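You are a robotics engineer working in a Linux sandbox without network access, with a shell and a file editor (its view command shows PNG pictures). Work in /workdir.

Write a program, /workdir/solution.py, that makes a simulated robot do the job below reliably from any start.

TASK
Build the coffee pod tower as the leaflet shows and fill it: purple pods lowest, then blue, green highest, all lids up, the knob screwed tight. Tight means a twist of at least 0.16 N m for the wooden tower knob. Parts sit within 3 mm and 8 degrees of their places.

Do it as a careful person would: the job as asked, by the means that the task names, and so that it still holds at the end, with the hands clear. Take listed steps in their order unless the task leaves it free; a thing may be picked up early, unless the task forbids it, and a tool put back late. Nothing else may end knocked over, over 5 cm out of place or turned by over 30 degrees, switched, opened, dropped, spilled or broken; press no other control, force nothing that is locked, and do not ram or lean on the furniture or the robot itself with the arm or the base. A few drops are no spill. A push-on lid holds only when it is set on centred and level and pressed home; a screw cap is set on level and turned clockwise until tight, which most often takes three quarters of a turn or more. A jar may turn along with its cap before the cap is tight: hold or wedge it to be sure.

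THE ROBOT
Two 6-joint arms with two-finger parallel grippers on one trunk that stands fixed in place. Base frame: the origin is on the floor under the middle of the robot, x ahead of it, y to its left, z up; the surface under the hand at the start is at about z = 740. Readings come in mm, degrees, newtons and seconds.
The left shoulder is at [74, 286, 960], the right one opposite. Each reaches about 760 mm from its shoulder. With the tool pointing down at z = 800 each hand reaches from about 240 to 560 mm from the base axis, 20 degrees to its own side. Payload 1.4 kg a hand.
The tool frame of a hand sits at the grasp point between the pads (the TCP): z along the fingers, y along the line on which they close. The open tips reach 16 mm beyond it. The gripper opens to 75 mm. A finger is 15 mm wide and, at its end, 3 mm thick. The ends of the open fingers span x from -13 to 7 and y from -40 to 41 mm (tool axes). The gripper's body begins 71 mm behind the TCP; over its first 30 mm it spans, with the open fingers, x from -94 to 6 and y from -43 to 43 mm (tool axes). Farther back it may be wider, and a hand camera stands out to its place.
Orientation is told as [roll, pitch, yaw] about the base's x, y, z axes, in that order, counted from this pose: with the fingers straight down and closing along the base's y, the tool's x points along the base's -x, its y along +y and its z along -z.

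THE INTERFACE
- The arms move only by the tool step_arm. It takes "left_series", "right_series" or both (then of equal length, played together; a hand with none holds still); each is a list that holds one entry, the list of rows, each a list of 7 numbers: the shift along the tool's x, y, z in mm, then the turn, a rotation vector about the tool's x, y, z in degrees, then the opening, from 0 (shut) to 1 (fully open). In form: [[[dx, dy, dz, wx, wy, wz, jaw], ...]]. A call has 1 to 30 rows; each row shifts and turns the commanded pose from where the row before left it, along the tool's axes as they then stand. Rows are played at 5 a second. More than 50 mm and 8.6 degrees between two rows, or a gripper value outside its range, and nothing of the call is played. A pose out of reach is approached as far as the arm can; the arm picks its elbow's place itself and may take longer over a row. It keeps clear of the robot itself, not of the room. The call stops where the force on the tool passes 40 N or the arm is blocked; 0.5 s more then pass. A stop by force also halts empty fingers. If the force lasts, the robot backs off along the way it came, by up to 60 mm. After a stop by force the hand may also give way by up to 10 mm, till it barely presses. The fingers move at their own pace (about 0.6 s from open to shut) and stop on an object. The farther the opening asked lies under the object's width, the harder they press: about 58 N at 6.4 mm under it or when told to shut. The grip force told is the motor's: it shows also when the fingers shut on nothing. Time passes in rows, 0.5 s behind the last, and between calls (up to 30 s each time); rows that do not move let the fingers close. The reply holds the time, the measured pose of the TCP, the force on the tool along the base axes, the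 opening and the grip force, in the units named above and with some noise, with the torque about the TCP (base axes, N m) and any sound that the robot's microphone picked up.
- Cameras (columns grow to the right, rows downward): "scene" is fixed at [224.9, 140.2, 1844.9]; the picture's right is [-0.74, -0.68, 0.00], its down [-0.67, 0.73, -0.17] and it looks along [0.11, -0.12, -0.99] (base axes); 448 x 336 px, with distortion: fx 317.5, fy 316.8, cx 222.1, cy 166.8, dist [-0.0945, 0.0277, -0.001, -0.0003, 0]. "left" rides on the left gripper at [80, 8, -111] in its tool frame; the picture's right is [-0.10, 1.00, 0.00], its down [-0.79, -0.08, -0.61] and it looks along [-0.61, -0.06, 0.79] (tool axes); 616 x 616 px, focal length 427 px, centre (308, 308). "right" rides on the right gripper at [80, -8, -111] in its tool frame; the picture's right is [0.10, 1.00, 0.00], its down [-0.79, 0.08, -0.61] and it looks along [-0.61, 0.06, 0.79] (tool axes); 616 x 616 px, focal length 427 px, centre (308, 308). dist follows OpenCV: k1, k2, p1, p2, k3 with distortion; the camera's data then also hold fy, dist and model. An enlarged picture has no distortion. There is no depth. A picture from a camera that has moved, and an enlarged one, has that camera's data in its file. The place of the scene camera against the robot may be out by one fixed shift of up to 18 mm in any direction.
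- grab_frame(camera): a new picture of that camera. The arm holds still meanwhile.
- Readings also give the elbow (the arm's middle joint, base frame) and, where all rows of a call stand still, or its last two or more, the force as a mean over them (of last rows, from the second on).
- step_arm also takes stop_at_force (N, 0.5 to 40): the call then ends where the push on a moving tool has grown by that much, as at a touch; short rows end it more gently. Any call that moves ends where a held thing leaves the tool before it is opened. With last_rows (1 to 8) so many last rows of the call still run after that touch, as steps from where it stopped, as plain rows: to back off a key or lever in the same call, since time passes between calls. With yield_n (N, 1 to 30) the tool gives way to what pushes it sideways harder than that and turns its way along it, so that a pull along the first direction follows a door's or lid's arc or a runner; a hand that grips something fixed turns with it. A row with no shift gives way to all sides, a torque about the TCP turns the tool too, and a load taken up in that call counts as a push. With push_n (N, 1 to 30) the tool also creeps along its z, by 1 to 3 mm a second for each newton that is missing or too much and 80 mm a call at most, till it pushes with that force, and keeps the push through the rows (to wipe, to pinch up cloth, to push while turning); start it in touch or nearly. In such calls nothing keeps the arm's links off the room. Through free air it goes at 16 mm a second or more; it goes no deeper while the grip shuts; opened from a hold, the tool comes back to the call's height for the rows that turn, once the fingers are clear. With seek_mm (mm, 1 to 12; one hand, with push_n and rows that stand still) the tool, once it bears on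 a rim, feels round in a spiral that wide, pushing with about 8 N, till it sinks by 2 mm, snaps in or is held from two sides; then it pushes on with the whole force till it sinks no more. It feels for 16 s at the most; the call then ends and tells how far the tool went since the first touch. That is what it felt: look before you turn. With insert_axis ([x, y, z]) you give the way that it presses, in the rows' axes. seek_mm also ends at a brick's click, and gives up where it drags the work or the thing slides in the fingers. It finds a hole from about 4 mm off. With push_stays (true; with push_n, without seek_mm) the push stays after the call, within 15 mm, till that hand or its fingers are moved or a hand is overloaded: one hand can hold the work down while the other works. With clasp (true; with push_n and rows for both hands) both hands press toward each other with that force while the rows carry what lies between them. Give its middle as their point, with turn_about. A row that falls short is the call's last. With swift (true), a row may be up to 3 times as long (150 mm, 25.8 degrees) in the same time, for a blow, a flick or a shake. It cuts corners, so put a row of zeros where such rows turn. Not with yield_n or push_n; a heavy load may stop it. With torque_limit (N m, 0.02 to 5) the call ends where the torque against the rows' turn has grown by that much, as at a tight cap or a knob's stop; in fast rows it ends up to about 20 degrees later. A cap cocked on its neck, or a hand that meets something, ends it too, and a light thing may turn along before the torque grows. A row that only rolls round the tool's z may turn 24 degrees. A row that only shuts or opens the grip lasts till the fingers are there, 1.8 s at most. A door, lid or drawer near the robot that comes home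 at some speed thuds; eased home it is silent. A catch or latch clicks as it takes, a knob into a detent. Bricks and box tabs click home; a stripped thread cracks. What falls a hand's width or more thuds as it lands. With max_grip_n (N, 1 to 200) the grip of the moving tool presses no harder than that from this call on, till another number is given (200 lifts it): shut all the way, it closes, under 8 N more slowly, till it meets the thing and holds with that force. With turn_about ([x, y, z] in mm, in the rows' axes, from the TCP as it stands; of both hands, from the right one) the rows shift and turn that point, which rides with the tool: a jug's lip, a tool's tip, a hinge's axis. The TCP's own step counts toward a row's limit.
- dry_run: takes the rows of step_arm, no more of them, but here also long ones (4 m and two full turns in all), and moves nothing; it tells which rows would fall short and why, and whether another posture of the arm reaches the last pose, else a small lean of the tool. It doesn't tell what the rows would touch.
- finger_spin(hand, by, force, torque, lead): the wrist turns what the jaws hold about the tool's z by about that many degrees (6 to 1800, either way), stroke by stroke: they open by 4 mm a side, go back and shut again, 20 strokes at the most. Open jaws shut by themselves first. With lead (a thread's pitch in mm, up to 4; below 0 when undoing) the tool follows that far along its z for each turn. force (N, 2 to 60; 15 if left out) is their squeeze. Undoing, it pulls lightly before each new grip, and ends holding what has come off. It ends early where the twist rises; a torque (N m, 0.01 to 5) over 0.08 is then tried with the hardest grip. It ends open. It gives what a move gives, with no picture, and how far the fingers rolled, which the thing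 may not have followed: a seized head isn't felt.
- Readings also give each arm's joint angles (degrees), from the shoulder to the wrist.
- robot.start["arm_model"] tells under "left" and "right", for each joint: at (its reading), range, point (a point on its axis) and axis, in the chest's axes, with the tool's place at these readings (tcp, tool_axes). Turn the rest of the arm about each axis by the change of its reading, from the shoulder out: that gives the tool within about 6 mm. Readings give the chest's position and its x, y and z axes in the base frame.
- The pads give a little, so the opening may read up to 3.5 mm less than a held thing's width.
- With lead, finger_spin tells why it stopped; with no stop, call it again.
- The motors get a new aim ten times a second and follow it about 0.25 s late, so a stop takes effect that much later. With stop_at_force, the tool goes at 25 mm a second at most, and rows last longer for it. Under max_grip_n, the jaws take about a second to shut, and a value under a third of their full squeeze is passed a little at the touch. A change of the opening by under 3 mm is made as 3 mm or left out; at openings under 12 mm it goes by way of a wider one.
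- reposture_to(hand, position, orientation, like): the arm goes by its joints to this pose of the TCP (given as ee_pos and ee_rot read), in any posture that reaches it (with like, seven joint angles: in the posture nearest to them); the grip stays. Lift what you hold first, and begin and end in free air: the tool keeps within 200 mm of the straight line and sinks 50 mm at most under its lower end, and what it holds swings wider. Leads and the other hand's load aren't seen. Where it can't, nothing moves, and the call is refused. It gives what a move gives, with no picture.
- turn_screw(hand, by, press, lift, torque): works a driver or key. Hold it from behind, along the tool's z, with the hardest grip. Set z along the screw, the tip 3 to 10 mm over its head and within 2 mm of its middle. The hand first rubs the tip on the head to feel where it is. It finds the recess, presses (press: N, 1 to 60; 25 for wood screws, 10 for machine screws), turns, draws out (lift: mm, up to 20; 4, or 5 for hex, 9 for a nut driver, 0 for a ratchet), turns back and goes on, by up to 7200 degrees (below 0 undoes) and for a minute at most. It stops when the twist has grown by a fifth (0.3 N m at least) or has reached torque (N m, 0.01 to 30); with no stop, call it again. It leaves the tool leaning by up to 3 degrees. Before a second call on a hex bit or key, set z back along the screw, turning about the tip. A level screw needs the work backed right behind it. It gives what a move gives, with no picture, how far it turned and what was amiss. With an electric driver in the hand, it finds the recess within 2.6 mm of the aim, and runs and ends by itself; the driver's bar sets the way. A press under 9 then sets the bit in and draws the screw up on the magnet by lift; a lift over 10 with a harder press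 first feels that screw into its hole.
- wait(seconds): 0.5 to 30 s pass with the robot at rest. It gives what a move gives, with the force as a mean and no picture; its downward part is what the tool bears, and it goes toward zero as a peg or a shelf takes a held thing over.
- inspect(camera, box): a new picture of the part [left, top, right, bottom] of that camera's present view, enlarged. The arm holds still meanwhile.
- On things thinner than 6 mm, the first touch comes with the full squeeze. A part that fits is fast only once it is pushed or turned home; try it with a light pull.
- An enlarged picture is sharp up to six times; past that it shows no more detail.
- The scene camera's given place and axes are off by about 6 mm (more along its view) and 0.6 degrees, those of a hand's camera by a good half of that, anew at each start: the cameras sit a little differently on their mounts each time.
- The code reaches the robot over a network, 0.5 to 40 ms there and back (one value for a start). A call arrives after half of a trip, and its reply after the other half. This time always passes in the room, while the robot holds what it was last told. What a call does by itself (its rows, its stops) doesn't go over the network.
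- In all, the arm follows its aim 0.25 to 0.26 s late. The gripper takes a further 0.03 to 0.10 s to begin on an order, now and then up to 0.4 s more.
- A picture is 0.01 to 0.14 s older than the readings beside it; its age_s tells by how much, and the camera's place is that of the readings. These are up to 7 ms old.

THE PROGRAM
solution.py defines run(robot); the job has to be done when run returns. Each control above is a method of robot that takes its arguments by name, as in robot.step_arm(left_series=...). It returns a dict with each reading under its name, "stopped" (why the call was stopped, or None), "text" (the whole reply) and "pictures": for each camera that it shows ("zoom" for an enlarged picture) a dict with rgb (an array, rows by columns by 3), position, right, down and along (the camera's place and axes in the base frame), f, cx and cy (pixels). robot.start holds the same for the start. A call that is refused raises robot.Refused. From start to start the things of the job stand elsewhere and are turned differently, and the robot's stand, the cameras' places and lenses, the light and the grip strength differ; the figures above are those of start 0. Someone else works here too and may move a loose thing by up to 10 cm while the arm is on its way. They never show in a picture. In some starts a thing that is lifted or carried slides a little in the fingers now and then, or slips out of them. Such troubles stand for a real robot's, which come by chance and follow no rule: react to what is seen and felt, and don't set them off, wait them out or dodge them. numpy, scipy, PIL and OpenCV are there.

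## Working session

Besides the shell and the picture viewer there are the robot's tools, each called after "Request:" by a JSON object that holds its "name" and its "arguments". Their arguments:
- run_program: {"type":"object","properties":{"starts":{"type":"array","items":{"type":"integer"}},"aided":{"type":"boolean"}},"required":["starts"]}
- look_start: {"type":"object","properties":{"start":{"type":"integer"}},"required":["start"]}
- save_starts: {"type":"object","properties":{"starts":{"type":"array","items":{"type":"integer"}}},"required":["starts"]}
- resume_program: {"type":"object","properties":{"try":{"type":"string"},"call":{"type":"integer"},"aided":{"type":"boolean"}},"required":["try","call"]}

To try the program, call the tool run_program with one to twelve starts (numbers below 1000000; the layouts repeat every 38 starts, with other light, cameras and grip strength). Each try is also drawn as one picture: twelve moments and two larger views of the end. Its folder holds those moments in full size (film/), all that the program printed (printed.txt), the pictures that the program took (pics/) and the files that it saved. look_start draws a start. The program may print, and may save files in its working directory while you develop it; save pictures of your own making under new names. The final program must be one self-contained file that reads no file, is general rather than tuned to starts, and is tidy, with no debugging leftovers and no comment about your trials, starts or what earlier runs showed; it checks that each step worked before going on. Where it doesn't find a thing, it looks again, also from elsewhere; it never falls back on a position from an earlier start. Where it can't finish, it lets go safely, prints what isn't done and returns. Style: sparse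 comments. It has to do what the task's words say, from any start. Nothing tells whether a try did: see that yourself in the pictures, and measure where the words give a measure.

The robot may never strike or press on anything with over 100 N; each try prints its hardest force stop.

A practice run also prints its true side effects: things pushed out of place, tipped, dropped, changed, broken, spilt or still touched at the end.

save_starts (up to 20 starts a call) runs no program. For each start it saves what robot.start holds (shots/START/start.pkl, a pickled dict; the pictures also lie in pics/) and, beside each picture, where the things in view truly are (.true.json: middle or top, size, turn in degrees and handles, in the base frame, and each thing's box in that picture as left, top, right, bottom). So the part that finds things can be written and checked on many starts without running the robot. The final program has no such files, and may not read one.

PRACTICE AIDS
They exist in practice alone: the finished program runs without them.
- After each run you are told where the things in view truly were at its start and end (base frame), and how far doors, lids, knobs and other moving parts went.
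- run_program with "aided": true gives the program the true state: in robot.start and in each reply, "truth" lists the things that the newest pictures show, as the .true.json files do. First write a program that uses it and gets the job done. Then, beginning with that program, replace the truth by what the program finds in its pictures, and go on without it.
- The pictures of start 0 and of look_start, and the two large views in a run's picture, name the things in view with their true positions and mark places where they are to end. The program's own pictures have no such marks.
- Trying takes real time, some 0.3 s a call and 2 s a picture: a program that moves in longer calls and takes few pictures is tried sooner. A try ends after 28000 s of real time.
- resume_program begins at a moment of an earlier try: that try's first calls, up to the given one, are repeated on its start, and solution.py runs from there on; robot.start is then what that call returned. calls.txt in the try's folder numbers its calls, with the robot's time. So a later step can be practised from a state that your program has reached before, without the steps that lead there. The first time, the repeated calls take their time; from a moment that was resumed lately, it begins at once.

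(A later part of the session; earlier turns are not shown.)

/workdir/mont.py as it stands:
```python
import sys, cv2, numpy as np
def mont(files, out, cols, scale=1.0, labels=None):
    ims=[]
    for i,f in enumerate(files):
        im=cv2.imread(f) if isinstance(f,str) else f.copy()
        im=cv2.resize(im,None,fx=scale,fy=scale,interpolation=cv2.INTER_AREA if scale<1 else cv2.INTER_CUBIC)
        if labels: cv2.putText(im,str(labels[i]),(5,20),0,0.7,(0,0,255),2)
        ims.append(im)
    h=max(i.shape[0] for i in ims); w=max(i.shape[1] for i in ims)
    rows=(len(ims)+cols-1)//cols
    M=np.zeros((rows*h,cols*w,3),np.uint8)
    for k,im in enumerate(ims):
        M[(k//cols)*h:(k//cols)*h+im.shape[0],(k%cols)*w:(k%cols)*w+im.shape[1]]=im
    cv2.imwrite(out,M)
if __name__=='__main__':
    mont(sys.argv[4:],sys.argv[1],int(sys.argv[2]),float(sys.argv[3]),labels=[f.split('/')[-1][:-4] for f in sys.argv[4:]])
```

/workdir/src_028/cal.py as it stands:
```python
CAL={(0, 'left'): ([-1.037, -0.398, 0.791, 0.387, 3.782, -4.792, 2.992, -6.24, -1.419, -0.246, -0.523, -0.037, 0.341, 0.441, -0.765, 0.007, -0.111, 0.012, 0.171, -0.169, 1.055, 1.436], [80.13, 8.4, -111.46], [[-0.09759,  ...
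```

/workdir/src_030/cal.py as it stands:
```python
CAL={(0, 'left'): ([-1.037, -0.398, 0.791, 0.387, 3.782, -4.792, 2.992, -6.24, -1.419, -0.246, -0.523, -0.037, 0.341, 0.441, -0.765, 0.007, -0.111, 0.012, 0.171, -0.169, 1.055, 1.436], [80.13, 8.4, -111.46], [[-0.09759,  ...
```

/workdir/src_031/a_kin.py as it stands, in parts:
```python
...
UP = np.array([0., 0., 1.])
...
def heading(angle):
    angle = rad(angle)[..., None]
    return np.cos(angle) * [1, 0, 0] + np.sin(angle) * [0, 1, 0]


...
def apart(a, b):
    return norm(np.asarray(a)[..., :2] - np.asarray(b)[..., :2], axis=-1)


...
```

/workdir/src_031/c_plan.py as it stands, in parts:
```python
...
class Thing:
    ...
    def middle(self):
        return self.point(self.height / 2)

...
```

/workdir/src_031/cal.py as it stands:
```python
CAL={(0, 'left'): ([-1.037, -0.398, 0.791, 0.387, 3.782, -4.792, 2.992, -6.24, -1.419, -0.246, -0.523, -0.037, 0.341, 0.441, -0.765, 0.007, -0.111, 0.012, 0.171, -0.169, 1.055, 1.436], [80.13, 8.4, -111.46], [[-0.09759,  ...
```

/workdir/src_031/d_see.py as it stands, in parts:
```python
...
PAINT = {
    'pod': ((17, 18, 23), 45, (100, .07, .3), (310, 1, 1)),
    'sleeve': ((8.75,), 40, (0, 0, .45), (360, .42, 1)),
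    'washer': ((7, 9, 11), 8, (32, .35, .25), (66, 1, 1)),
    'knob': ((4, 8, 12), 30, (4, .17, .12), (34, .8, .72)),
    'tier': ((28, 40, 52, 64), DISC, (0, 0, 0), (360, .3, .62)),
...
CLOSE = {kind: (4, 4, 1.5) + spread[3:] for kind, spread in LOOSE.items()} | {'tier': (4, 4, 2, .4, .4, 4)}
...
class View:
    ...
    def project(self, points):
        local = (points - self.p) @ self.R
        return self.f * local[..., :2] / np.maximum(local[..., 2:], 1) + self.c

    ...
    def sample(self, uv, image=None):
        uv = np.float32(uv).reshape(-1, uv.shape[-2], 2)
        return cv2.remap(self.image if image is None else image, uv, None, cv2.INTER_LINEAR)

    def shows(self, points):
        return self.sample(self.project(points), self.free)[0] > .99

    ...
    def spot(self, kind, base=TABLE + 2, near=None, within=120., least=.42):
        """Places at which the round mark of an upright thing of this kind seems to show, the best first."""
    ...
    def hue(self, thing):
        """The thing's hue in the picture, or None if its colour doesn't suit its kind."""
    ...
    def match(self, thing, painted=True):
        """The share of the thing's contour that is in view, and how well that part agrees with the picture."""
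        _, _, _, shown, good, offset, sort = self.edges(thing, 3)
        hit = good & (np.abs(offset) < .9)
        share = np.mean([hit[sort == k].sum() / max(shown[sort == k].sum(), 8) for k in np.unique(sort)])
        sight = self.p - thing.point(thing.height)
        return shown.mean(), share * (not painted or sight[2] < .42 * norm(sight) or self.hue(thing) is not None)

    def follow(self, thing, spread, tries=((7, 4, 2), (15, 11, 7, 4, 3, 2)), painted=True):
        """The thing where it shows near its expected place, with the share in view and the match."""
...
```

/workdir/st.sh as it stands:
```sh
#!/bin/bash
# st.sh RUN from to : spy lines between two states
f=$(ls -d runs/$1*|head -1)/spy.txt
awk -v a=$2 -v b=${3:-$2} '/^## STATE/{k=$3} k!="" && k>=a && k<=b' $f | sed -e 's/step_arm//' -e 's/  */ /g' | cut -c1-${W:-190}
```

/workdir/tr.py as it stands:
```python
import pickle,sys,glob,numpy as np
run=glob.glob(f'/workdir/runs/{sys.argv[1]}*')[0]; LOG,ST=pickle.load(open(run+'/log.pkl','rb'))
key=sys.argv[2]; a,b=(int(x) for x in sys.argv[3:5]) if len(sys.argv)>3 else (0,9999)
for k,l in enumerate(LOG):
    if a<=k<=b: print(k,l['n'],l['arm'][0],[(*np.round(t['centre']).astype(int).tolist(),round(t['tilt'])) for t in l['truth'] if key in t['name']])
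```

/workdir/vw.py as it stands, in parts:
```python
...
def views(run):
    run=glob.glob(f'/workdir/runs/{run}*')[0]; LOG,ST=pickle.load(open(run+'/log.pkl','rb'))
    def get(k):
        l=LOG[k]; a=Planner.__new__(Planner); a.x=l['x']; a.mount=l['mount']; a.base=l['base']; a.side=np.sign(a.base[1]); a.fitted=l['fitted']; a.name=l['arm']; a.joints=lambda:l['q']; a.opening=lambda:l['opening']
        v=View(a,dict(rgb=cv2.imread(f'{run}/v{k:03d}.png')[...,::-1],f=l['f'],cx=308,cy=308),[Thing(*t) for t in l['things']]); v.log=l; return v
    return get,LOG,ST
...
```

View /workdir/view/m.png

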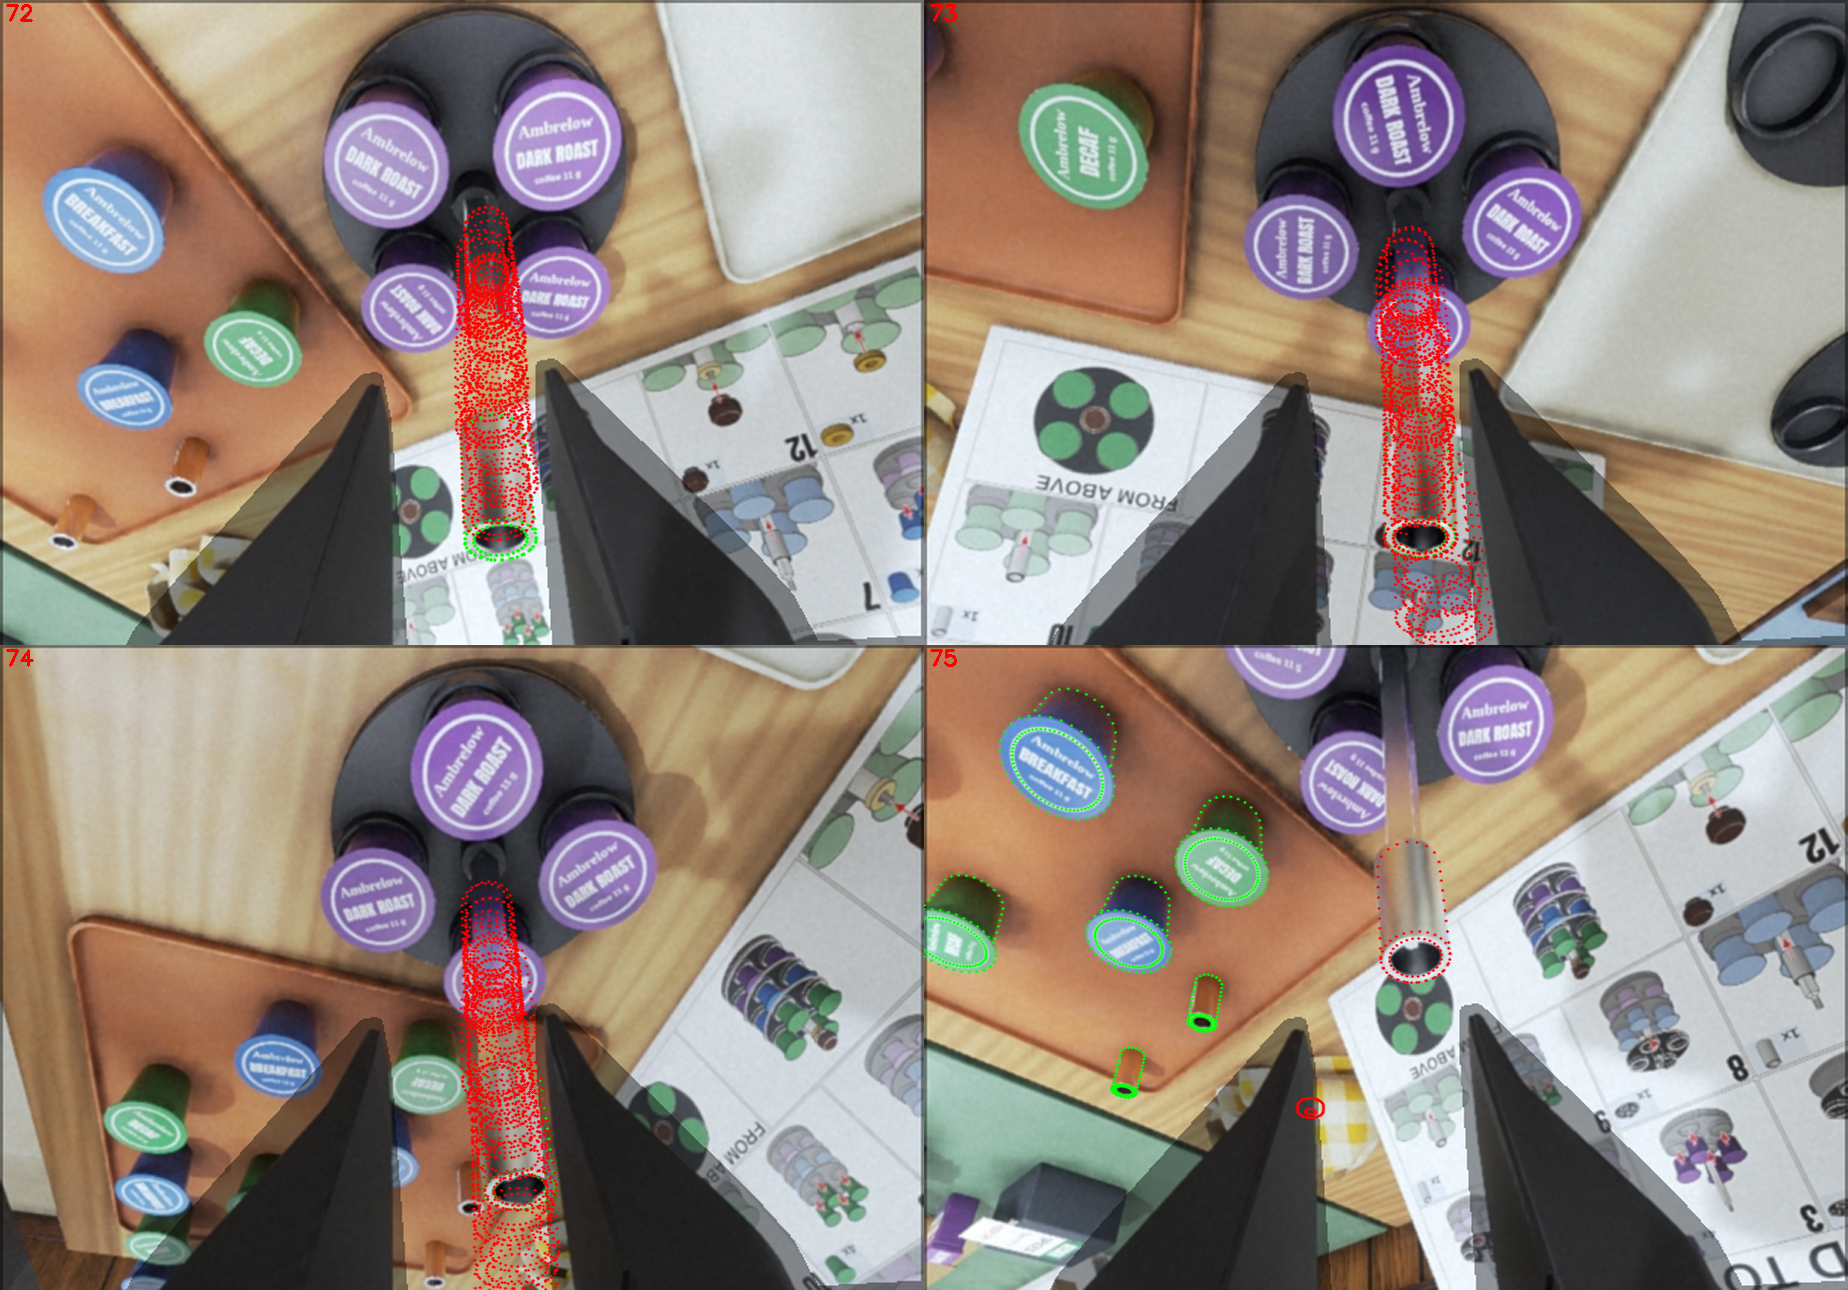

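```bash
cd /workdir && ./st.sh 031_start7 42 | tail -22; ./st.sh 031_start8 14 | tail -22;  ./st.sh 031_start8 51 | tail -22; ./st.sh 031_start8 42 44 | grep -v "rows\|follow"
```

```text
899 l rows 28 [-287.5 -524.2 261. 4.8 -30.1 94.3] jaw 0.85 t 1045.5 F [-1.5, 2.5, 0.5] T 0.02 open 64.4 0.0 p [ 464.3 -111.1 834.2] 
900 l rows 1 [0. 0. 0. 0. 0. 0.] jaw 0.85 t 1046.2 F [-1.4, 1.6, 0.0] T -0.01 open 64.4 0.0 p [ 464.2 -111.2 834.5] 
901 grab_frame l rows 0 jaw 0.00 {'camera': 'left'}
## view 123 [-45.5 578.2 836.5 16.6 -30. ]
902 l rows 2 [0. 0. 0. 0. 0. 0.] jaw 0.48 {'max_grip_n': 200} t 1047.4 F [-0.6, 0.6, 0.7] T -0.03 open 36.3 0.2 p [ 464.3 -112. 834.2] 
903 l rows 3 [-18.4 8.7 22.2 0.4 -10.1 1. ] jaw 0.48 t 1048.5 F [3.0, -3.0, 0.3] T 0.06 open 36.3 0.1 p [ 489.9 -119.2 817.2] 
904 l rows 1 [-1. 1.3 0.9 0. -0.6 -0.1] jaw 0.48 t 1049.2 F [2.8, -3.3, -0.2] T 0.04 open 36.3 0.0 p [ 492.3 -118.6 819.2] 
905 l rows 1 [0. 0. 0. 0. 0. 0.] jaw 0.48 t 1050.0 F [1.2, -1.8, -0.3] T 0.01 open 36.3 0.1 p [ 492. -118.7 818.9] 
906 grab_frame l rows 0 jaw 0.00 {'camera': 'left'}
## view 124 [-44. 602.2 827.4 14. -40. ]
## follow <sleeve [ 498.5 -119.1 740.4] lean 0.6 yaw -0.1> moved [ 2.4 1.1 -0.1] seen 1.00 share 0.78
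## follow <washer [ 666.8 -192.8 742.9] lean 0.1 yaw 0.0> moved [ 0.5 1.2 -0.1] seen 0.63 share 0.42
907 l rows 1 [-0.9 2.2 0.9 -0. -0. 0. ] jaw 0.48 t 1050.8 F [-2.9, 2.8, 0.6] T 0.02 open 36.3 0.1 p [ 493.7 -117.2 818.7] 
## > sink ([ 495.4 -117.3 777.3], R)
908 l rows 3 [10.4 0.3 12.9 0.1 -0.2 -0.1] jaw 0.48 t 1051.9 F [-3.7, 3.1, 1.1] T 0.04 open 36.3 0.1 p [ 496.7 -120. 813.7] 
909 l rows 1 [-5.7 0. -6.5 -0. 0. 0. ] jaw 0.48 t 1052.6 F [-3.8, 4.5, -0.1] T 0.0 open 36.3 0.0 p [ 494.6 -117.6 813.1] 
## < sink 36.49
910 l rows 2 [0. 0. 0. 0. 0. 0.] jaw 0.48 t 1053.5 F [-0.2, 0.7, -0.2] T 0.02 open 36.3 0.1 p [ 495.4 -117.1 813.1] 
911 l rows 1 [-5.2 0. -5.9 -0. 0. 0. ] jaw 0.48 t 1054.3 F [0.2, 0.1, -1.4] T 0.01 open 36.3 0.1 p [ 494.6 -115.8 816.7] 
## ! take Trouble('the fingers met something over the sleeve')
## ! add Trouble('the fingers met something over the sleeve')
912 l rows 29 [ 331. 505.2 -324.5 -6.9 41.1 -95.3] jaw 0.48 t 1060.7 F [0.5, 0.3, -0.9] T 0.03 open 36.3 0.1 p [ 144.3 483.4 1010. ] 
## > take (plan(6.4 left <sleeve [555.6 41.6 743. ] lean 0.1 yaw 0.0> [-27.5 556.4 780.3 -2.5 -30. ] (33, (0, 0, 5), 36, 15, 19.1)))
596 l rows 20 [-174. -73.2 41.4 -14.3 -9.9 -50.7] jaw 0.85 t 759.6 F [4.6, -1.6, 0.9] T 0.05 open 64.1 0.0 p [537.4 41.6 845.2] 
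597 l rows 1 [0. 0. 0. 0. 0. 0.] jaw 0.85 t 760.4 F [3.3, -2.6, 0.2] T -0.02 open 64.1 0.0 p [536.1 42.2 843.5] 
598 grab_frame l rows 0 jaw 0.00 {'camera': 'left'}
## view 98 [-28.3 542.3 843. 0.7 -20. ]
599 l rows 2 [0. 0. 0. 0. 0. 0.] jaw 0.48 {'max_grip_n': 200} t 761.6 F [2.1, -0.2, 0.5] T -0.03 open 36.0 0.0 p [534.7 43.1 838.8] 
600 l rows 3 [ -9.2 5.7 20. 0.9 -10.1 1.9] jaw 0.48 t 762.8 F [-2.7, 0.0, -1.7] T -0.01 open 36.0 0.0 p [542.8 45.7 812.6] 
601 l rows 1 [-5.5 1.1 2.9 -0. -1.3 0.1] jaw 0.48 t 763.5 F [-1.1, 0.6, 0.2] T -0.02 open 36.0 0.0 p [557.4 39.4 827.5] 
602 l rows 1 [ 2.3 0. -1.3 -0. 0.5 0.1] jaw 0.48 t 764.2 F [4.4, -1.7, -0.2] T 0.01 open 36.0 0.1 p [555.4 40.2 825.9] 
603 l rows 1 [0. 0. 0. 0. 0. 0.] jaw 0.48 t 764.9 F [0.9, -0.4, 0.5] T 0.0 open 36.0 0.0 p [555.3 40.5 825.4] 
604 grab_frame l rows 0 jaw 0.00 {'camera': 'left'}
## view 99 [-27.6 556.9 830.1 -2.4 -30. ]
## follow <sleeve [554.9 42.1 742.7] lean 0.4 yaw 0.0> moved [-0.8 1.6 -0.1] seen 1.00 share 0.96
605 l rows 1 [ 1.5 0.9 -0.6 0. 0. -0. ] jaw 0.48 t 765.8 F [2.0, -1.1, -0.7] T 0.01 open 36.0 0.1 p [554. 41.7 824.6] 
## > sink ([552.5 43.4 780. ], R)
606 l rows 3 [ 9. -0.2 15.3 -0. 0.2 0. ] jaw 0.48 t 766.9 F [0.1, -0.7, 0.9] T 0.04 open 36.0 0.1 p [555.4 41.3 817.3] 
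607 l rows 1 [-3.3 0.2 -6.5 0. 0. -0. ] jaw 0.48 t 767.6 F [-2.1, 0.1, -0.4] T -0.01 open 36.0 0.0 p [553.3 42.4 817. ] 
## < sink 37.31
608 l rows 2 [0. 0. 0. 0. 0. 0.] jaw 0.48 t 768.5 F [-0.8, 0.3, -0.1] T 0.04 open 36.0 0.0 p [553.4 42.5 816.9] 
609 l rows 1 [-4.7 0.3 -9.2 0. 0. -0. ] jaw 0.48 t 769.3 F [-1.0, 0.3, -1.2] T 0.03 open 36.0 0.0 p [551.9 43.8 821.6] 
## ! take Trouble('the fingers met something over the sleeve')
## ! add Trouble('the fingers met something over the sleeve')
## > take (plan(6.0 left <knob [465. 699.6 737.8] lean 2.3 yaw 157.8> [ 44.6 566.9 762.7 5.4 -30. ] (21, (1, 0, 4), 54, 30, 33.8)))
1523 l rows 5 [-10.8 -19.1 6.9 -10. 0.1 -26.8] jaw 0.59 t 1742.8 F [1.1, 0.5, -0.3] T -0.02 open 43.5 0.0 p [457.5 684.6 830.7] 
1524 l rows 1 [0. 0. 0. 0. 0. 0.] jaw 0.59 t 1743.5 F [-0.2, 0.1, 0.3] T -0.02 open 43.5 0.1 p [457.5 684.5 830.6] 
1525 grab_frame l rows 0 jaw 0.00 {'camera': 'left'}
## view 206 [ 43.9 551.6 832.7 0.7 -20. ]
1526 l rows 2 [0. 0. 0. 0. 0. 0.] jaw 0.72 {'max_grip_n': 200} t 1744.7 F [-1.1, -1.6, -0.4] T -0.05 open 53.6 0.0 p [458. 684.5 831.4] 
1527 l rows 3 [ -6.4 5.8 24. -2.5 -10. -5.1] jaw 0.72 t 1745.8 F [-2.0, -2.1, -1.0] T -0.04 open 53.6 0.0 p [457.6 692.2 799.5] 
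1528 l rows 1 [-3.2 -0.4 1.8 -0.1 -1.1 -0.3] jaw 0.72 t 1746.5 F [4.7, 5.2, -1.1] T -0.05 open 53.6 0.0 p [465.2 700.2 810.2] 
1529 l rows 1 [ 2.3 0. -1.3 -0.1 0.4 0. ] jaw 0.72 t 1747.3 F [-2.8, -2.2, 1.3] T 0.01 open 53.6 0.0 p [462.8 697.7 808.8] 
1530 l rows 1 [0. 0. 0. 0. 0. 0.] jaw 0.72 t 1748.0 F [-0.3, -0.4, -0.1] T -0.05 open 53.6 0.1 p [463. 697.7 809.1] 
1531 grab_frame l rows 0 jaw 0.00 {'camera': 'left'}
## view 207 [ 44.6 564.9 815. 5.4 -30. ]
## follow <knob [461. 696.7 741.1] lean 0.6 yaw 157.8> moved [-2.5 -1.4 1. ] seen 1.00 share 0.80
1532 l rows 1 [ 1.6 1.2 -1.9 0. 0. -0. ] jaw 0.72 t 1748.8 F [1.8, 1.6, -0.5] T -0.03 open 53.6 0.0 p [462. 696.8 809.9] 
## > sink ([460.1 695.7 766.1], R)
1533 l rows 3 [ 9. -0.3 14.9 -0.1 0.1 0. ] jaw 0.72 t 1749.9 F [0.6, 0.0, 0.2] T -0.01 open 53.6 0.0 p [462.5 698.3 802.7] 
1534 l rows 1 [-3.2 0.3 -6.3 -0. 0. 0. ] jaw 0.72 t 1750.7 F [1.3, 0.2, -0.6] T -0.03 open 53.6 0.1 p [460.1 696.4 802. ] 
## < sink 36.58
1535 l rows 2 [0. 0. 0. 0. 0. 0.] jaw 0.72 t 1751.6 F [0.2, -0.7, -0.1] T -0.02 open 53.6 0.0 p [460.4 696.2 801.6] 
1536 l rows 1 [-4.7 0.4 -9.2 -0. 0. 0. ] jaw 0.72 t 1752.3 F [-3.2, -3.6, -1.1] T -0.01 open 53.6 0.0 p [458.5 695.4 806.8] 
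## ! take Trouble('the fingers met something over the knob')
## ! add Trouble('the fingers met something over the knob')
## STATE 42 tower 18 call 1263 t 1400.4 cpu 131
## > add (sleeve)
## > take (plan(11.9 left <sleeve [ 313.1 -239.9 742.9] lean 0.1 yaw 0.0> [-64.9 593.9 780.2 -5.1 -30. ] (33, (0, 0, 5), 36, 15, 19.1)))
## view 161 [-65.6 566.1 838.8 0.7 -30. ]
## view 162 [-65.2 593.1 826.4 -4.8 -30. ]
## > sink ([ 311.2 -238.8 775.8], R)
## < sink -3.11
## > put (left, (<sleeve [420.6 225.5 902. ] lean 0.0 yaw 79.3>), True)
## ! put Trouble('the sleeve cannot be set down')
## ! add Trouble('the sleeve cannot be set down')
## STATE 43 tower 18 call 1283 t 1421.6 cpu 132
## > lay (left)
## > sink ([366.7 462.7 772.4], R)
## < sink -0.32
## STATE 44 tower 18 call 1297 t 1441.2 cpu 133
## > hunt (<sleeve [370.4 464. 742.7] lean 0.3 yaw 89.8>)
## view 163 [ 26.6 332.2 909.5 1.2 -0. ]
## tumbled [(array([368.8, 462.9, 766.5]), 2, 0.69), (array([367.8, 462.2, 763.3]), 179, 0.64), (array([627.3, 363.2, 752.6]), 97, 0.51), (array([602.5, 303.5, 752.5]), 91, 0.45)]
## > examine (<sleeve [369.6 463.2 746.5] lean 2.3 yaw -5.4>)
## view 164 [ 25. 342.7 846.5 47.8 -20. ]
## view 165 [ 29. 332.5 846.5 -46.2 -20. ]
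## tumbled [(array([370.7, 465.3, 761.8]), 1, 0.73), (array([369.6, 462. , 762.8]), 178, 0.61), (array([373.1, 472.4, 754.4]), 78, 0.49), (array([372. , 470.4, 755.2]), 96, 0.48)]
## tumbled [(array([371.2, 464.1, 762.1]), 1, 0.85), (array([369.7, 464.5, 762. ]), 173, 0.65), (array([376. , 463.1, 755.6]), 95, 0.62), (array([379.5, 461.8, 753.3]), 80, 0.58)]
## < examine <sleeve [370.5 464.3 742.8] lean 0.3 yaw 5.3>
```

```bash
cd /workdir && ./st.sh 031_start7 16 30 | grep -v "rows\|follow\|align" | head -120; grep -c tumbled runs/031_start*/spy.txt; grep "STATE\|> hunt\|> relay" runs/031_start8/spy.txt | cut -c1-100 | tail -32
```

```text
## STATE 16 tower 6 call 544 t 661.6 cpu 96
## STATE 17 tower 6 call 544 t 661.6 cpu 96
## > add (sleeve)
## > take (plan(6.5 left <sleeve [419.6 148.2 929.5] lean 0.5 yaw 67.9> [-22.6 387.5 966.3 -27.4 -40. ] (33, (0, 0, 5), 36, 15, 19.1)))
## view 75 [ -23.3 370. 1027.5 -14.5 -20. ]
## ! take Trouble('the sleeve is not where it was')
## ! add Trouble('the sleeve is not where it was')
## STATE 18 tower 6 call 547 t 665.6 cpu 97
## > confirm (<sleeve [419.7 147.3 778. ] lean 0.0 yaw 67.9>)
## view 76 [-24.4 341. 976.1 1.4 -10. ]
## > perch (view, <sleeve [419.7 147.3 778. ] lean 0.0 yaw 67.9>)
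## < perch <sleeve [419.4 147.8 929.5] lean 0.4 yaw 67.9>
## view 77 [-29.5 363.6 976.1 51.5 -10. ]
## > perch (view, <sleeve [419.7 147.3 778. ] lean 0.0 yaw 67.9>)
## view 78 [-18.2 350.8 976.1 -49.8 -10. ]
## > perch (view, <sleeve [419.7 147.3 778. ] lean 0.0 yaw 67.9>)
## ! confirm Trouble('the sleeve sits wrongly')
## STATE 19 tower 6 call 556 t 680.4 cpu 101
## STATE 20 tower 6 call 556 t 680.4 cpu 101
## > add (sleeve)
## > take (plan(6.4 left <sleeve [419.4 147.8 929.5] lean 0.4 yaw 67.9> [-22.7 387.4 966.3 -27.3 -40. ] (33, (0, 0, 5), 36, 15, 19.1)))
## view 79 [ -23.4 369.9 1027.5 -14.5 -20. ]
## view 80 [ -22.9 391.1 1010.9 -27.1 -40. ]
## ! take Trouble('the sleeve is not where it was')
## ! add Trouble('the sleeve is not where it was')
## STATE 21 tower 6 call 565 t 689.1 cpu 102
## > confirm (<sleeve [419.7 147.3 778. ] lean 0.0 yaw 67.9>)
## view 81 [-24.4 341. 976.1 1.4 -10. ]
## > perch (view, <sleeve [419.7 147.3 778. ] lean 0.0 yaw 67.9>)
## view 82 [-29.5 363.6 976.1 51.5 -10. ]
## > perch (view, <sleeve [419.7 147.3 778. ] lean 0.0 yaw 67.9>)
## view 83 [-18.2 350.8 976.1 -49.8 -10. ]
## > perch (view, <sleeve [419.7 147.3 778. ] lean 0.0 yaw 67.9>)
## < perch <sleeve [423.4 146.9 926.5] lean 0.6 yaw 67.9>
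## ! confirm Trouble('the sleeve sits wrongly')
## STATE 22 tower 6 call 574 t 704.1 cpu 106
## STATE 23 tower 6 call 574 t 704.1 cpu 106
## > add (sleeve)
## > take (plan(6.7 left <sleeve [423.4 146.9 926.5] lean 0.6 yaw 67.9> [-23.1 392.5 963.8 33.1 -30. ] (33, (0, 0, 5), 36, 15, 19.1)))
## view 84 [ -24.8 378.6 1024.5 16.9 -20. ]
## view 85 [ -23.2 392.6 1010.3 33.2 -30. ]
## ! take Trouble('the sleeve is not where it was')
## ! add Trouble('the sleeve is not where it was')
## STATE 24 tower 6 call 582 t 713.9 cpu 107
## > confirm (<sleeve [419.7 147.3 778. ] lean 0.0 yaw 67.9>)
## view 86 [-24.4 341. 976.1 1.4 -10. ]
## > perch (view, <sleeve [419.7 147.3 778. ] lean 0.0 yaw 67.9>)
## view 87 [-29.5 363.6 976.1 51.5 -10. ]
## > perch (view, <sleeve [419.7 147.3 778. ] lean 0.0 yaw 67.9>)
## view 88 [-18.2 350.8 976.1 -49.8 -10. ]
## > perch (view, <sleeve [419.7 147.3 778. ] lean 0.0 yaw 67.9>)
## < perch <sleeve [423. 146.7 926.2] lean 0.6 yaw 67.9>
## ! confirm Trouble('the sleeve sits wrongly')
## STATE 25 tower 6 call 591 t 728.4 cpu 112
## STATE 26 tower 6 call 591 t 728.4 cpu 112
## > add (sleeve)
## > take (plan(6.9 left <sleeve [423. 146.7 926.2] lean 0.6 yaw 67.9> [-23.1 392.3 963.5 33.1 -30. ] (33, (0, 0, 5), 36, 15, 19.1)))
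## view 89 [ -24.8 378.4 1024.2 16.9 -20. ]
## view 90 [ -23.1 393.3 1009.5 33.1 -30. ]
## ! take Trouble('the sleeve is not where it was')
## ! add Trouble('the sleeve is not where it was')
## STATE 27 tower 6 call 598 t 737.4 cpu 112
## > confirm (<sleeve [419.7 147.3 778. ] lean 0.0 yaw 67.9>)
## view 91 [-24.4 341. 976.1 1.4 -10. ]
## > perch (view, <sleeve [419.7 147.3 778. ] lean 0.0 yaw 67.9>)
## < perch <sleeve [422.2 147.1 927. ] lean 0.8 yaw 67.9>
## view 92 [-29.5 363.6 976.1 51.5 -10. ]
## > perch (view, <sleeve [419.7 147.3 778. ] lean 0.0 yaw 67.9>)
## view 93 [-18.2 350.8 976.1 -49.8 -10. ]
## > perch (view, <sleeve [419.7 147.3 778. ] lean 0.0 yaw 67.9>)
## < perch <sleeve [423.9 145.8 925.5] lean 0.5 yaw 67.9>
## ! confirm Trouble('the sleeve sits wrongly')
## STATE 28 tower 6 call 607 t 751.7 cpu 116
## STATE 29 tower 6 call 607 t 751.7 cpu 116
## > add (sleeve)
## > take (plan(7.5 left <sleeve [423.9 145.8 925.5] lean 0.5 yaw 67.9> [-22.8 393.3 962.8 -27.2 -30. ] (33, (0, 0, 5), 36, 15, 19.1)))
## view 94 [ -23.4 375.1 1023.5 -14.5 -20. ]
## view 95 [ -23. 394. 1008.9 -27. -30. ]
## > sink ([423.9 145.2 958. ], R)
## < sink -0.58
## > put (left, (<sleeve [419.7 147.3 778. ] lean 0.0 yaw 67.9>), True)
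## > exact (left, [ 418.2 146.9 1019.2 10. -30.9], <sleeve [419.7 147.3 778. ] lean 0.0 yaw 67.9>, True)
## > sight (left, [ 418.2 146.9 1019.2 10. -30.9], <sleeve [419.7 147.3 778. ] lean 0.0 yaw 67.9>)
## view 96 [ -12.2 352.1 1019.2 22.2 -30.9]
## > gauge (view)
## < gauge <sleeve [20.4 -0.4 25. ] lean 147.6 yaw 65.2>
## < post ([ 0.4 0.9 -0. ], -0.10)
## view 97 [ -31.9 438.3 1019.3 41.9 -30.9]
## > gauge (view)
## < gauge <sleeve [20.3 -0.8 25. ] lean 147.8 yaw 64.9>
## < post ([-0.6 0.8 0. ], -0.10)
## view 98 [ -23.1 389.4 1019.3 33.1 -30.9]
## > gauge (view)
## < gauge <sleeve [20.5 -0.3 24.8] lean 147.5 yaw 65.3>
## < post ([-0.1 1. 0. ], 0.90)
## < sight [-0.1 0.7 0. ]
## < exact ([423.5 148.1 810. ], R)
## > lower (left, <sleeve [419.7 147.3 778. ] lean 0.0 yaw 67.9>, [423.5 148.1 810. ], R)
## > enter (left, [423.5 148.1 994. ], R, 9)
## > sink ([423.5 148.1 998. ], R)
## < sink -2.17
## > sink ([423.5 148.1 984.5], R, 4, 4)
## < sink -0.47
## < enter [423.5 148.1 994. ]
## > slide (897.49, 15)
## < slide -0.17
## STATE 30 tower 6 call 664 t 803.4 cpu 118
## > confirm (<sleeve [419.7 147.3 778. ] lean 0.0 yaw 67.9>)
## view 99 [-24.4 341. 976.1 1.4 -10. ]
## > perch (view, <sleeve [419.7 147.3 778. ] lean 0.0 yaw 67.9>)
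## < perch <sleeve [418.5 147.8 779.2] lean 0.3 yaw 67.9>
## < confirm True
runs/031_start3/spy.txt:0
runs/031_start4/spy.txt:0
runs/031_start7/spy.txt:0
runs/031_start8/spy.txt:32
## > relay ((<blue pod [ 485.4 -244.   742.3] lean 0.8 yaw -0.0>), (<blue pod [393.1 268.  822. ] le
## STATE 27 tower 11 call 923 t 1064.8 cpu 114
## STATE 28 tower 11 call 965 t 1113.9 cpu 117
## STATE 29 tower 12 call 967 t 1114.7 cpu 117
## STATE 30 tower 12 call 1023 t 1170.7 cpu 119
## STATE 31 tower 13 call 1026 t 1173.2 cpu 119
## STATE 32 tower 13 call 1029 t 1175.2 cpu 120
## STATE 33 tower 13 call 1096 t 1233.9 cpu 121
## STATE 34 tower 14 call 1099 t 1236.4 cpu 121
## STATE 35 tower 14 call 1136 t 1274.3 cpu 125
## STATE 36 tower 15 call 1138 t 1275.0 cpu 125
## STATE 37 tower 15 call 1177 t 1316.0 cpu 128
## STATE 38 tower 16 call 1179 t 1316.7 cpu 128
## STATE 39 tower 16 call 1222 t 1360.3 cpu 130
## STATE 40 tower 17 call 1224 t 1361.0 cpu 130
## STATE 41 tower 17 call 1261 t 1399.7 cpu 131
## STATE 42 tower 18 call 1263 t 1400.4 cpu 131
## STATE 43 tower 18 call 1283 t 1421.6 cpu 132
## STATE 44 tower 18 call 1297 t 1441.2 cpu 133
## > hunt (<sleeve [370.4 464.  742.7] lean 0.3 yaw 89.8>)
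## STATE 45 tower 18 call 1306 t 1455.7 cpu 139
## STATE 46 tower 18 call 1360 t 1504.6 cpu 140
## STATE 47 tower 19 call 1363 t 1506.5 cpu 140
## STATE 48 tower 19 call 1366 t 1508.6 cpu 140
## STATE 49 tower 19 call 1430 t 1565.3 cpu 141
## STATE 50 tower 20 call 1432 t 1566.1 cpu 142
## > hunt (<knob [420.7 224.9 950. ] lean 0.0 yaw 78.8>)
## STATE 51 tower 20 call 1522 t 1737.5 cpu 188
## STATE 52 tower 20 call 1536 t 1752.3 cpu 188
## STATE 53 tower 20 call 1578 t 1789.8 cpu 189
## STATE 54 tower 21 call 1580 t 1790.5 cpu 190
## STATE 55 tower 21 call 1840 t 2191.4 cpu 196
```

```bash
cd /workdir && ./st.sh 031_start8 50 | grep -v "rows\|follow\|align" | cut -c1-170 | head -90; python tr.py 031_start8 knob | grep -v "\[\]" | head -30
```

```text
## STATE 50 tower 20 call 1432 t 1566.1 cpu 142
## > add (knob)
## > hunt (<knob [420.7 224.9 950. ] lean 0.0 yaw 78.8>)
## view 177 [ -14.8 329.9 1060.7 18.1 -20. ]
## tumbled [(array([571.4, 311.6, 756.9]), 68, 0.1)]
## view 178 [ -15.1 403.9 1003.7 49.9 -20. ]
## tumbled [(array([668.1, 84.5, 757.9]), 86, 0.37), (array([476. , 223.2, 911.9]), 100, 0.32), (array([476.5, 225.1, 908.2]), 170, 0.32), (array([606.6, 296.5, 757.2]), 
## view 179 [ -7.5 293. 1039.7 18.5 -20. ]
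## tumbled [(array([393.4, 310.4, 754.6]), 171, 0.44), (array([397.3, 308.4, 758.7]), 90, 0.41), (array([412.5, 311. , 757.1]), 79, 0.39), (array([444.4, 172.7, 944.2]), 
## view 180 [ -21.2 330.8 1009.3 -14.8 -10. ]
## tumbled [(array([566.9, 310.2, 757.6]), 77, 0.39), (array([564.7, 308.7, 758.6]), 77, 0.14), (array([570.5, 307. , 755. ]), 170, 0.13), (array([563.9, 309.4, 755.9]), 
## view 181 [ 3.3 463.9 899.7 -32.2 -10. ]
## tumbled [(array([608.5, 338.9, 763.5]), 94, 0.33), (array([469.2, 312. , 757.1]), 164, 0.28), (array([465.8, 314.6, 756.5]), 88, 0.27), (array([467.1, 309.5, 754.8]), 
## view 182 [ 12.9 356.7 909.5 16.9 -0. ]
## tumbled [(array([477.4, 316.2, 755.4]), 41, 0.32), (array([458.9, 669. , 761.1]), 39, 0.31), (array([479.2, 296.5, 755.3]), 178, 0.3), (array([460.7, 311.4, 756.3]), 1
## view 183 [ 3.6 193.9 905.4 -31. -0. ]
## tumbled [(array([325.7, 314.9, 757.1]), 93, 0.36), (array([336.7, 311.5, 754.9]), 78, 0.36), (array([334.2, 313.5, 754.9]), 12, 0.33), (array([334.9, 314.2, 759.3]), 9
## view 184 [-38.5 248.1 905.4 1.6 -0. ]
## tumbled []
## view 185 [-35.8 419.9 909.5 16.6 0. ]
## tumbled [(array([601.4, 13. , 762.2]), 43, 0.43), (array([594.2, 131. , 756.2]), 41, 0.37), (array([602.2, 4. , 761.4]), 42, 0.11)]
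## > examine (<knob [394.8 308.4 769.4] lean 170.6 yaw -179.8>)
## view 186 [ 4.5 260.2 903.6 -17.8 -20. ]
## view 187 [ 11.2 301.1 856.2 -69.4 -30. ]
## tumbled [(array([394.6, 313.7, 755.9]), 97, 0.39), (array([394.5, 315.2, 757.7]), 84, 0.38), (array([378.8, 313.4, 759.1]), 97, 0.33), (array([381.7, 313.1, 758.2]), 8
## tumbled []
## view 188 [-19.7 489. 899.7 17.2 -10. ]
## tumbled [(array([492.5, 168.6, 756.1]), 36, 0.33), (array([515. , 169. , 757.1]), 85, 0.29), (array([594.5, 95.3, 761.7]), 77, 0.28), (array([496.2, 173.3, 757.1]), 59
## > examine (<knob [591.2 13.6 751.3] lean 43.3 yaw -15.0>)
## view 189 [-31.4 588.4 831.7 48.4 -40. ]
## view 190 [-25.4 578.1 831.7 -47.5 -40. ]
## tumbled []
## tumbled []
## view 191 [ -9.1 282.8 898.7 -49. -0. ]
## tumbled [(array([ 322.6, -280.3, 757.3]), 44, 0.24)]
## view 192 [ 18.3 226.4 898.7 -2.7 -0. ]
## tumbled [(array([ 282.5, -294.6, 761.7]), 82, 0.39), (array([ 273.3, -296. , 759.4]), 44, 0.36), (array([ 276.9, -295.2, 756.4]), 170, 0.35), (array([ 285.1, -295.9, 7
## view 193 [ 34.2 352.5 898.7 14.1 -0. ]
## tumbled [(array([ 636.8, -119.1, 757.7]), 39, 0.18), (array([ 642.2, -128.7, 757.3]), 51, 0.12), (array([ 638.6, -123.2, 759.2]), 101, 0.1)]
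## view 194 [-33.7 366.7 857. -27.6 10. ]
## tumbled [(array([476.2, 134.3, 756.8]), 78, 0.44), (array([486.6, 135.7, 759.1]), 77, 0.41), (array([502.6, 129.5, 755.9]), 87, 0.4), (array([471.9, 135.3, 757. ]), 38
## > examine (<knob [476. 119.6 753.7] lean 78.1 yaw 119.6>)
## view 195 [-29.9 404.5 905.8 53.2 -20. ]
## view 196 [-24.3 446.5 873.8 -72.4 10. ]
## tumbled [(array([494.5, 128.3, 756.6]), 54, 0.28), (array([470.5, 128.4, 758.1]), 78, 0.11)]
## tumbled [(array([455.9, 137.4, 757.6]), 81, 0.12)]
## view 197 [ -8.5 267.2 961.8 -15.7 -0. ]
## tumbled [(array([500.5, 311.8, 756.1]), 168, 0.5), (array([499. , 311. , 756.6]), 48, 0.47), (array([473.8, 315.2, 756.9]), 91, 0.46), (array([471.9, 311.1, 757.7]), 9
## > examine (<knob [497.6 310.8 770.8] lean 168.1 yaw 177.0>)
## view 198 [ 0.6 442.6 874.6 30.9 0. ]
## view 199 [ 8.6 386.1 905.2 -52.1 -20. ]
## tumbled []
## tumbled []
## view 200 [ 29.1 270.7 905.4 -46.8 -0. ]
## tumbled [(array([216.5, 327.1, 754.6]), 90, 0.4), (array([474.2, 318.4, 756.6]), 86, 0.38), (array([217.4, 371.7, 757.3]), 83, 0.36), (array([490.3, 316.6, 758.5]), 84
## > examine (<knob [474.9 330.2 757. ] lean 90.5 yaw -0.1>)
## view 201 [ 3.8 429.7 873.9 58.3 10. ]
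## view 202 [ 9.7 359.8 905.9 -52.6 -20. ]
## tumbled [(array([486.5, 296.3, 755.4]), 174, 0.24), (array([459.7, 309.5, 758.4]), 79, 0.1)]
## tumbled [(array([472.7, 313.3, 759.1]), 41, 0.27), (array([473.2, 311.5, 756.5]), 81, 0.25)]
## view 203 [ 47.3 417.9 905.5 16.6 0. ]
## tumbled [(array([451.1, 706.4, 756.5]), 43, 0.49), (array([439.6, 706.4, 757.9]), 52, 0.37), (array([450.7, 698.7, 756. ]), 87, 0.35), (array([414.7, 683.2, 757.2]), 4
## > examine (<knob [450.3 716.6 745.5] lean 42.8 yaw -75.3>)
## view 204 [ 44.9 549.8 836.5 16.2 -20. ]
## view 205 [ 46.3 546.1 836.5 -30.2 -20. ]
## tumbled [(array([465.2, 699.3, 757.5]), 47, 0.95), (array([462. , 694.8, 759.8]), 111, 0.75), (array([466.6, 693.6, 761.9]), 89, 0.49), (array([461.1, 694.7, 763.3]), 
## tumbled [(array([464.4, 700.3, 756.9]), 48, 0.91), (array([456.1, 698.7, 761. ]), 93, 0.72), (array([466.6, 699.3, 756.9]), 164, 0.51), (array([459.7, 702.1, 759.6]), 
## < examine <knob [465. 699.6 737.8] lean 2.3 yaw 157.8>
```

```bash
cd /workdir && cat > t31.py <<'E'
from vw import *
get,LOG,ST=views('031_start8')
kn=Thing('knob',[461,696.7,742])
ks=[]
for k in range(len(LOG)):
    v=get(k)
    if v.shows(kn.middle()[None])[0] and apart(v.p,kn.p)<330: ks.append(k)
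print(ks)
ims=[]
for k in ks[:12]:
    v=get(k); f,seen,share=v.follow(kn,CLOSE['knob'])
    radii,height=PAINT['knob'][:2]
    pts=f.p+np.concatenate([r*heading(np.arange(0,360,15))+height*UP for r in radii])
    col=np.median(v.sample(v.project(pts))[0],0); hsv=cv2.cvtColor(col[None,None]/255,cv2.COLOR_RGB2HSV)[0,0]
    print(k,v.arm.fitted,f.p,round(seen,2),round(share,2),v.match(f,False),v.hue(f),np.round(hsv,2).tolist(),[np.round(p).tolist() for p in v.spot('knob',near=kn.p,within=30,least=.2)],len(v.spot('knob')))
    u=np.int32(v.project(kn.middle())); im=cv2.copyMakeBorder(v.image[...,::-1].astype(np.uint8),80,80,80,80,0)[u[1]:u[1]+160,u[0]:u[0]+160]
    ims.append(cv2.resize(im,None,fx=2,fy=2))
mont(ims,'/workdir/view/m.png',4,1,labels=ks[:12])
E
OMP_NUM_THREADS=1 python t31.py; head -c 600 off.py
```

```text
[7, 43, 56, 57, 173, 174, 204, 205, 206, 207, 208, 209]
7 False [458.09 692.95 741.25] 1.0 0.0 (np.float64(1.0), np.float64(0.26506024096385544)) None [39.65999984741211, 0.46000000834465027, 0.7799999713897705] [[474.0, 722.0, 742.0], [456.0, 725.0, 742.0], [482.0, 705.0, 742.0]] 30
43 True [461.32 694.78 742.3 ] 1.0 0.69 (np.float64(1.0), np.float64(0.6867469879518072)) 22.064564 [22.1200008392334, 0.47999998927116394, 0.5] [[457.0, 681.0, 742.0], [443.0, 702.0, 742.0], [450.0, 723.0, 742.0]] 15
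56 True [462.26 697.04 741.61] 0.74 0.83 (np.float64(0.7375), np.float64(0.8305084745762712)) 21.777905 [21.729999542236328, 0.4300000071525574, 0.4000000059604645] [[449.0, 687.0, 742.0], [440.0, 676.0, 742.0], [442.0, 711.0, 742.0]] 9
57 True [462.41 696.3  741.71] 1.0 0.74 (np.float64(1.0), np.float64(0.7411764705882353)) 22.573711 [23.350000381469727, 0.4399999976158142, 0.47999998927116394] [[467.0, 677.0, 742.0], [463.0, 725.0, 742.0], [486.0, 695.0, 742.0], [437.0, 698.0, 742.0]] 11
173 True [459.81 696.92 742.14] 0.55 0.72 (np.float64(0.5476190476190477), np.float64(0.717391304347826)) 21.462362 [24.469999313354492, 0.3700000047683716, 0.3199999928474426] [[456.0, 676.0, 742.0], [472.0, 676.0, 742.0]] 5
174 True [461.88 695.44 741.55] 1.0 0.75 (np.float64(1.0), np.float64(0.75)) 21.28104 [21.020000457763672, 0.4099999964237213, 0.4099999964237213] [[450.0, 674.0, 742.0], [442.0, 695.0, 742.0], [471.0, 672.0, 742.0], [454.0, 714.0, 742.0]] 4
204 True [463.55 697.87 741.04] 1.0 0.91 (np.float64(1.0), np.float64(0.9078947368421053)) 21.219408 [20.68000030517578, 0.44999998807907104, 0.44999998807907104] [[457.0, 687.0, 742.0], [458.0, 677.0, 742.0], [449.0, 677.0, 742.0], [449.0, 707.0, 742.0]] 2
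205 True [462.21 699.06 740.71] 1.0 0.87 (np.float64(1.0), np.float64(0.8734177215189873)) 20.996895 [21.18000030517578, 0.41999998688697815, 0.4099999964237213] [[446.0, 697.0, 742.0], [464.0, 700.0, 742.0], [443.0, 715.0, 742.0], [453.0, 719.0, 742.0], [467.0, 716.0, 742.0], [486.0, 683.0, 742.0]] 6
206 True [462.74 697.47 741.11] 1.0 0.94 (np.float64(1.0), np.float64(0.9358974358974359)) 21.092323 [21.149999618530273, 0.46000000834465027, 0.41999998688697815] [[458.0, 691.0, 742.0], [457.0, 677.0, 742.0], [443.0, 676.0, 742.0], [474.0, 694.0, 742.0], [440.0, 711.0, 742.0]] 6
207 True [460.76 696.51 741.33] 1.0 0.71 (np.float64(1.0), np.float64(0.7093023255813954)) 21.220861 [21.719999313354492, 0.4399999976158142, 0.4300000071525574] [[453.0, 677.0, 742.0], [451.0, 686.0, 742.0], [447.0, 722.0, 742.0], [468.0, 676.0, 742.0], [442.0, 701.0, 742.0]] 3
208 True [462.57 696.98 741.92] 1.0 0.92 (np.float64(1.0), np.float64(0.9178082191780822)) 21.806389 [21.559999465942383, 0.4699999988079071, 0.49000000953674316] [[458.0, 690.0, 742.0], [461.0, 676.0, 742.0], [450.0, 677.0, 742.0], [450.0, 708.0, 742.0], [437.0, 690.0, 742.0]] 4
209 True [462.44 695.74 741.38] 1.0 0.68 (np.float64(1.0), np.float64(0.6785714285714286)) 21.102942 [20.90999984741211, 0.46000000834465027, 0.49000000953674316] [[460.0, 680.0, 742.0], [439.0, 694.0, 742.0], [461.0, 723.0, 742.0]] 1
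import pickle,sys,glob,time,os
for f in ('a_kin','b_arm','c_plan','d_see','e_map','f_job'):
    if os.path.exists(f'/workdir/src/{f}.py'): exec(compile(open(f'/workdir/src/{f}.py').read(),f'/workdir/src/{f}.py','exec'))
from mont import mont
np.set_printoptions(precision=2,suppress=True,linewidth=220)
class Rb: pass
def load(path):
    D=pickle.load(open(path,'rb')); r=Rb(); r.start=D['start']; A={h:Planner(r,h) for h in ('left','right')}; V=[]
    for l in D['log']:
        if 'cam' in l:
            if l['cam']=='scene' or l['box'] is not None: continue
            l=dict(arm=l['cam'],reply=
```

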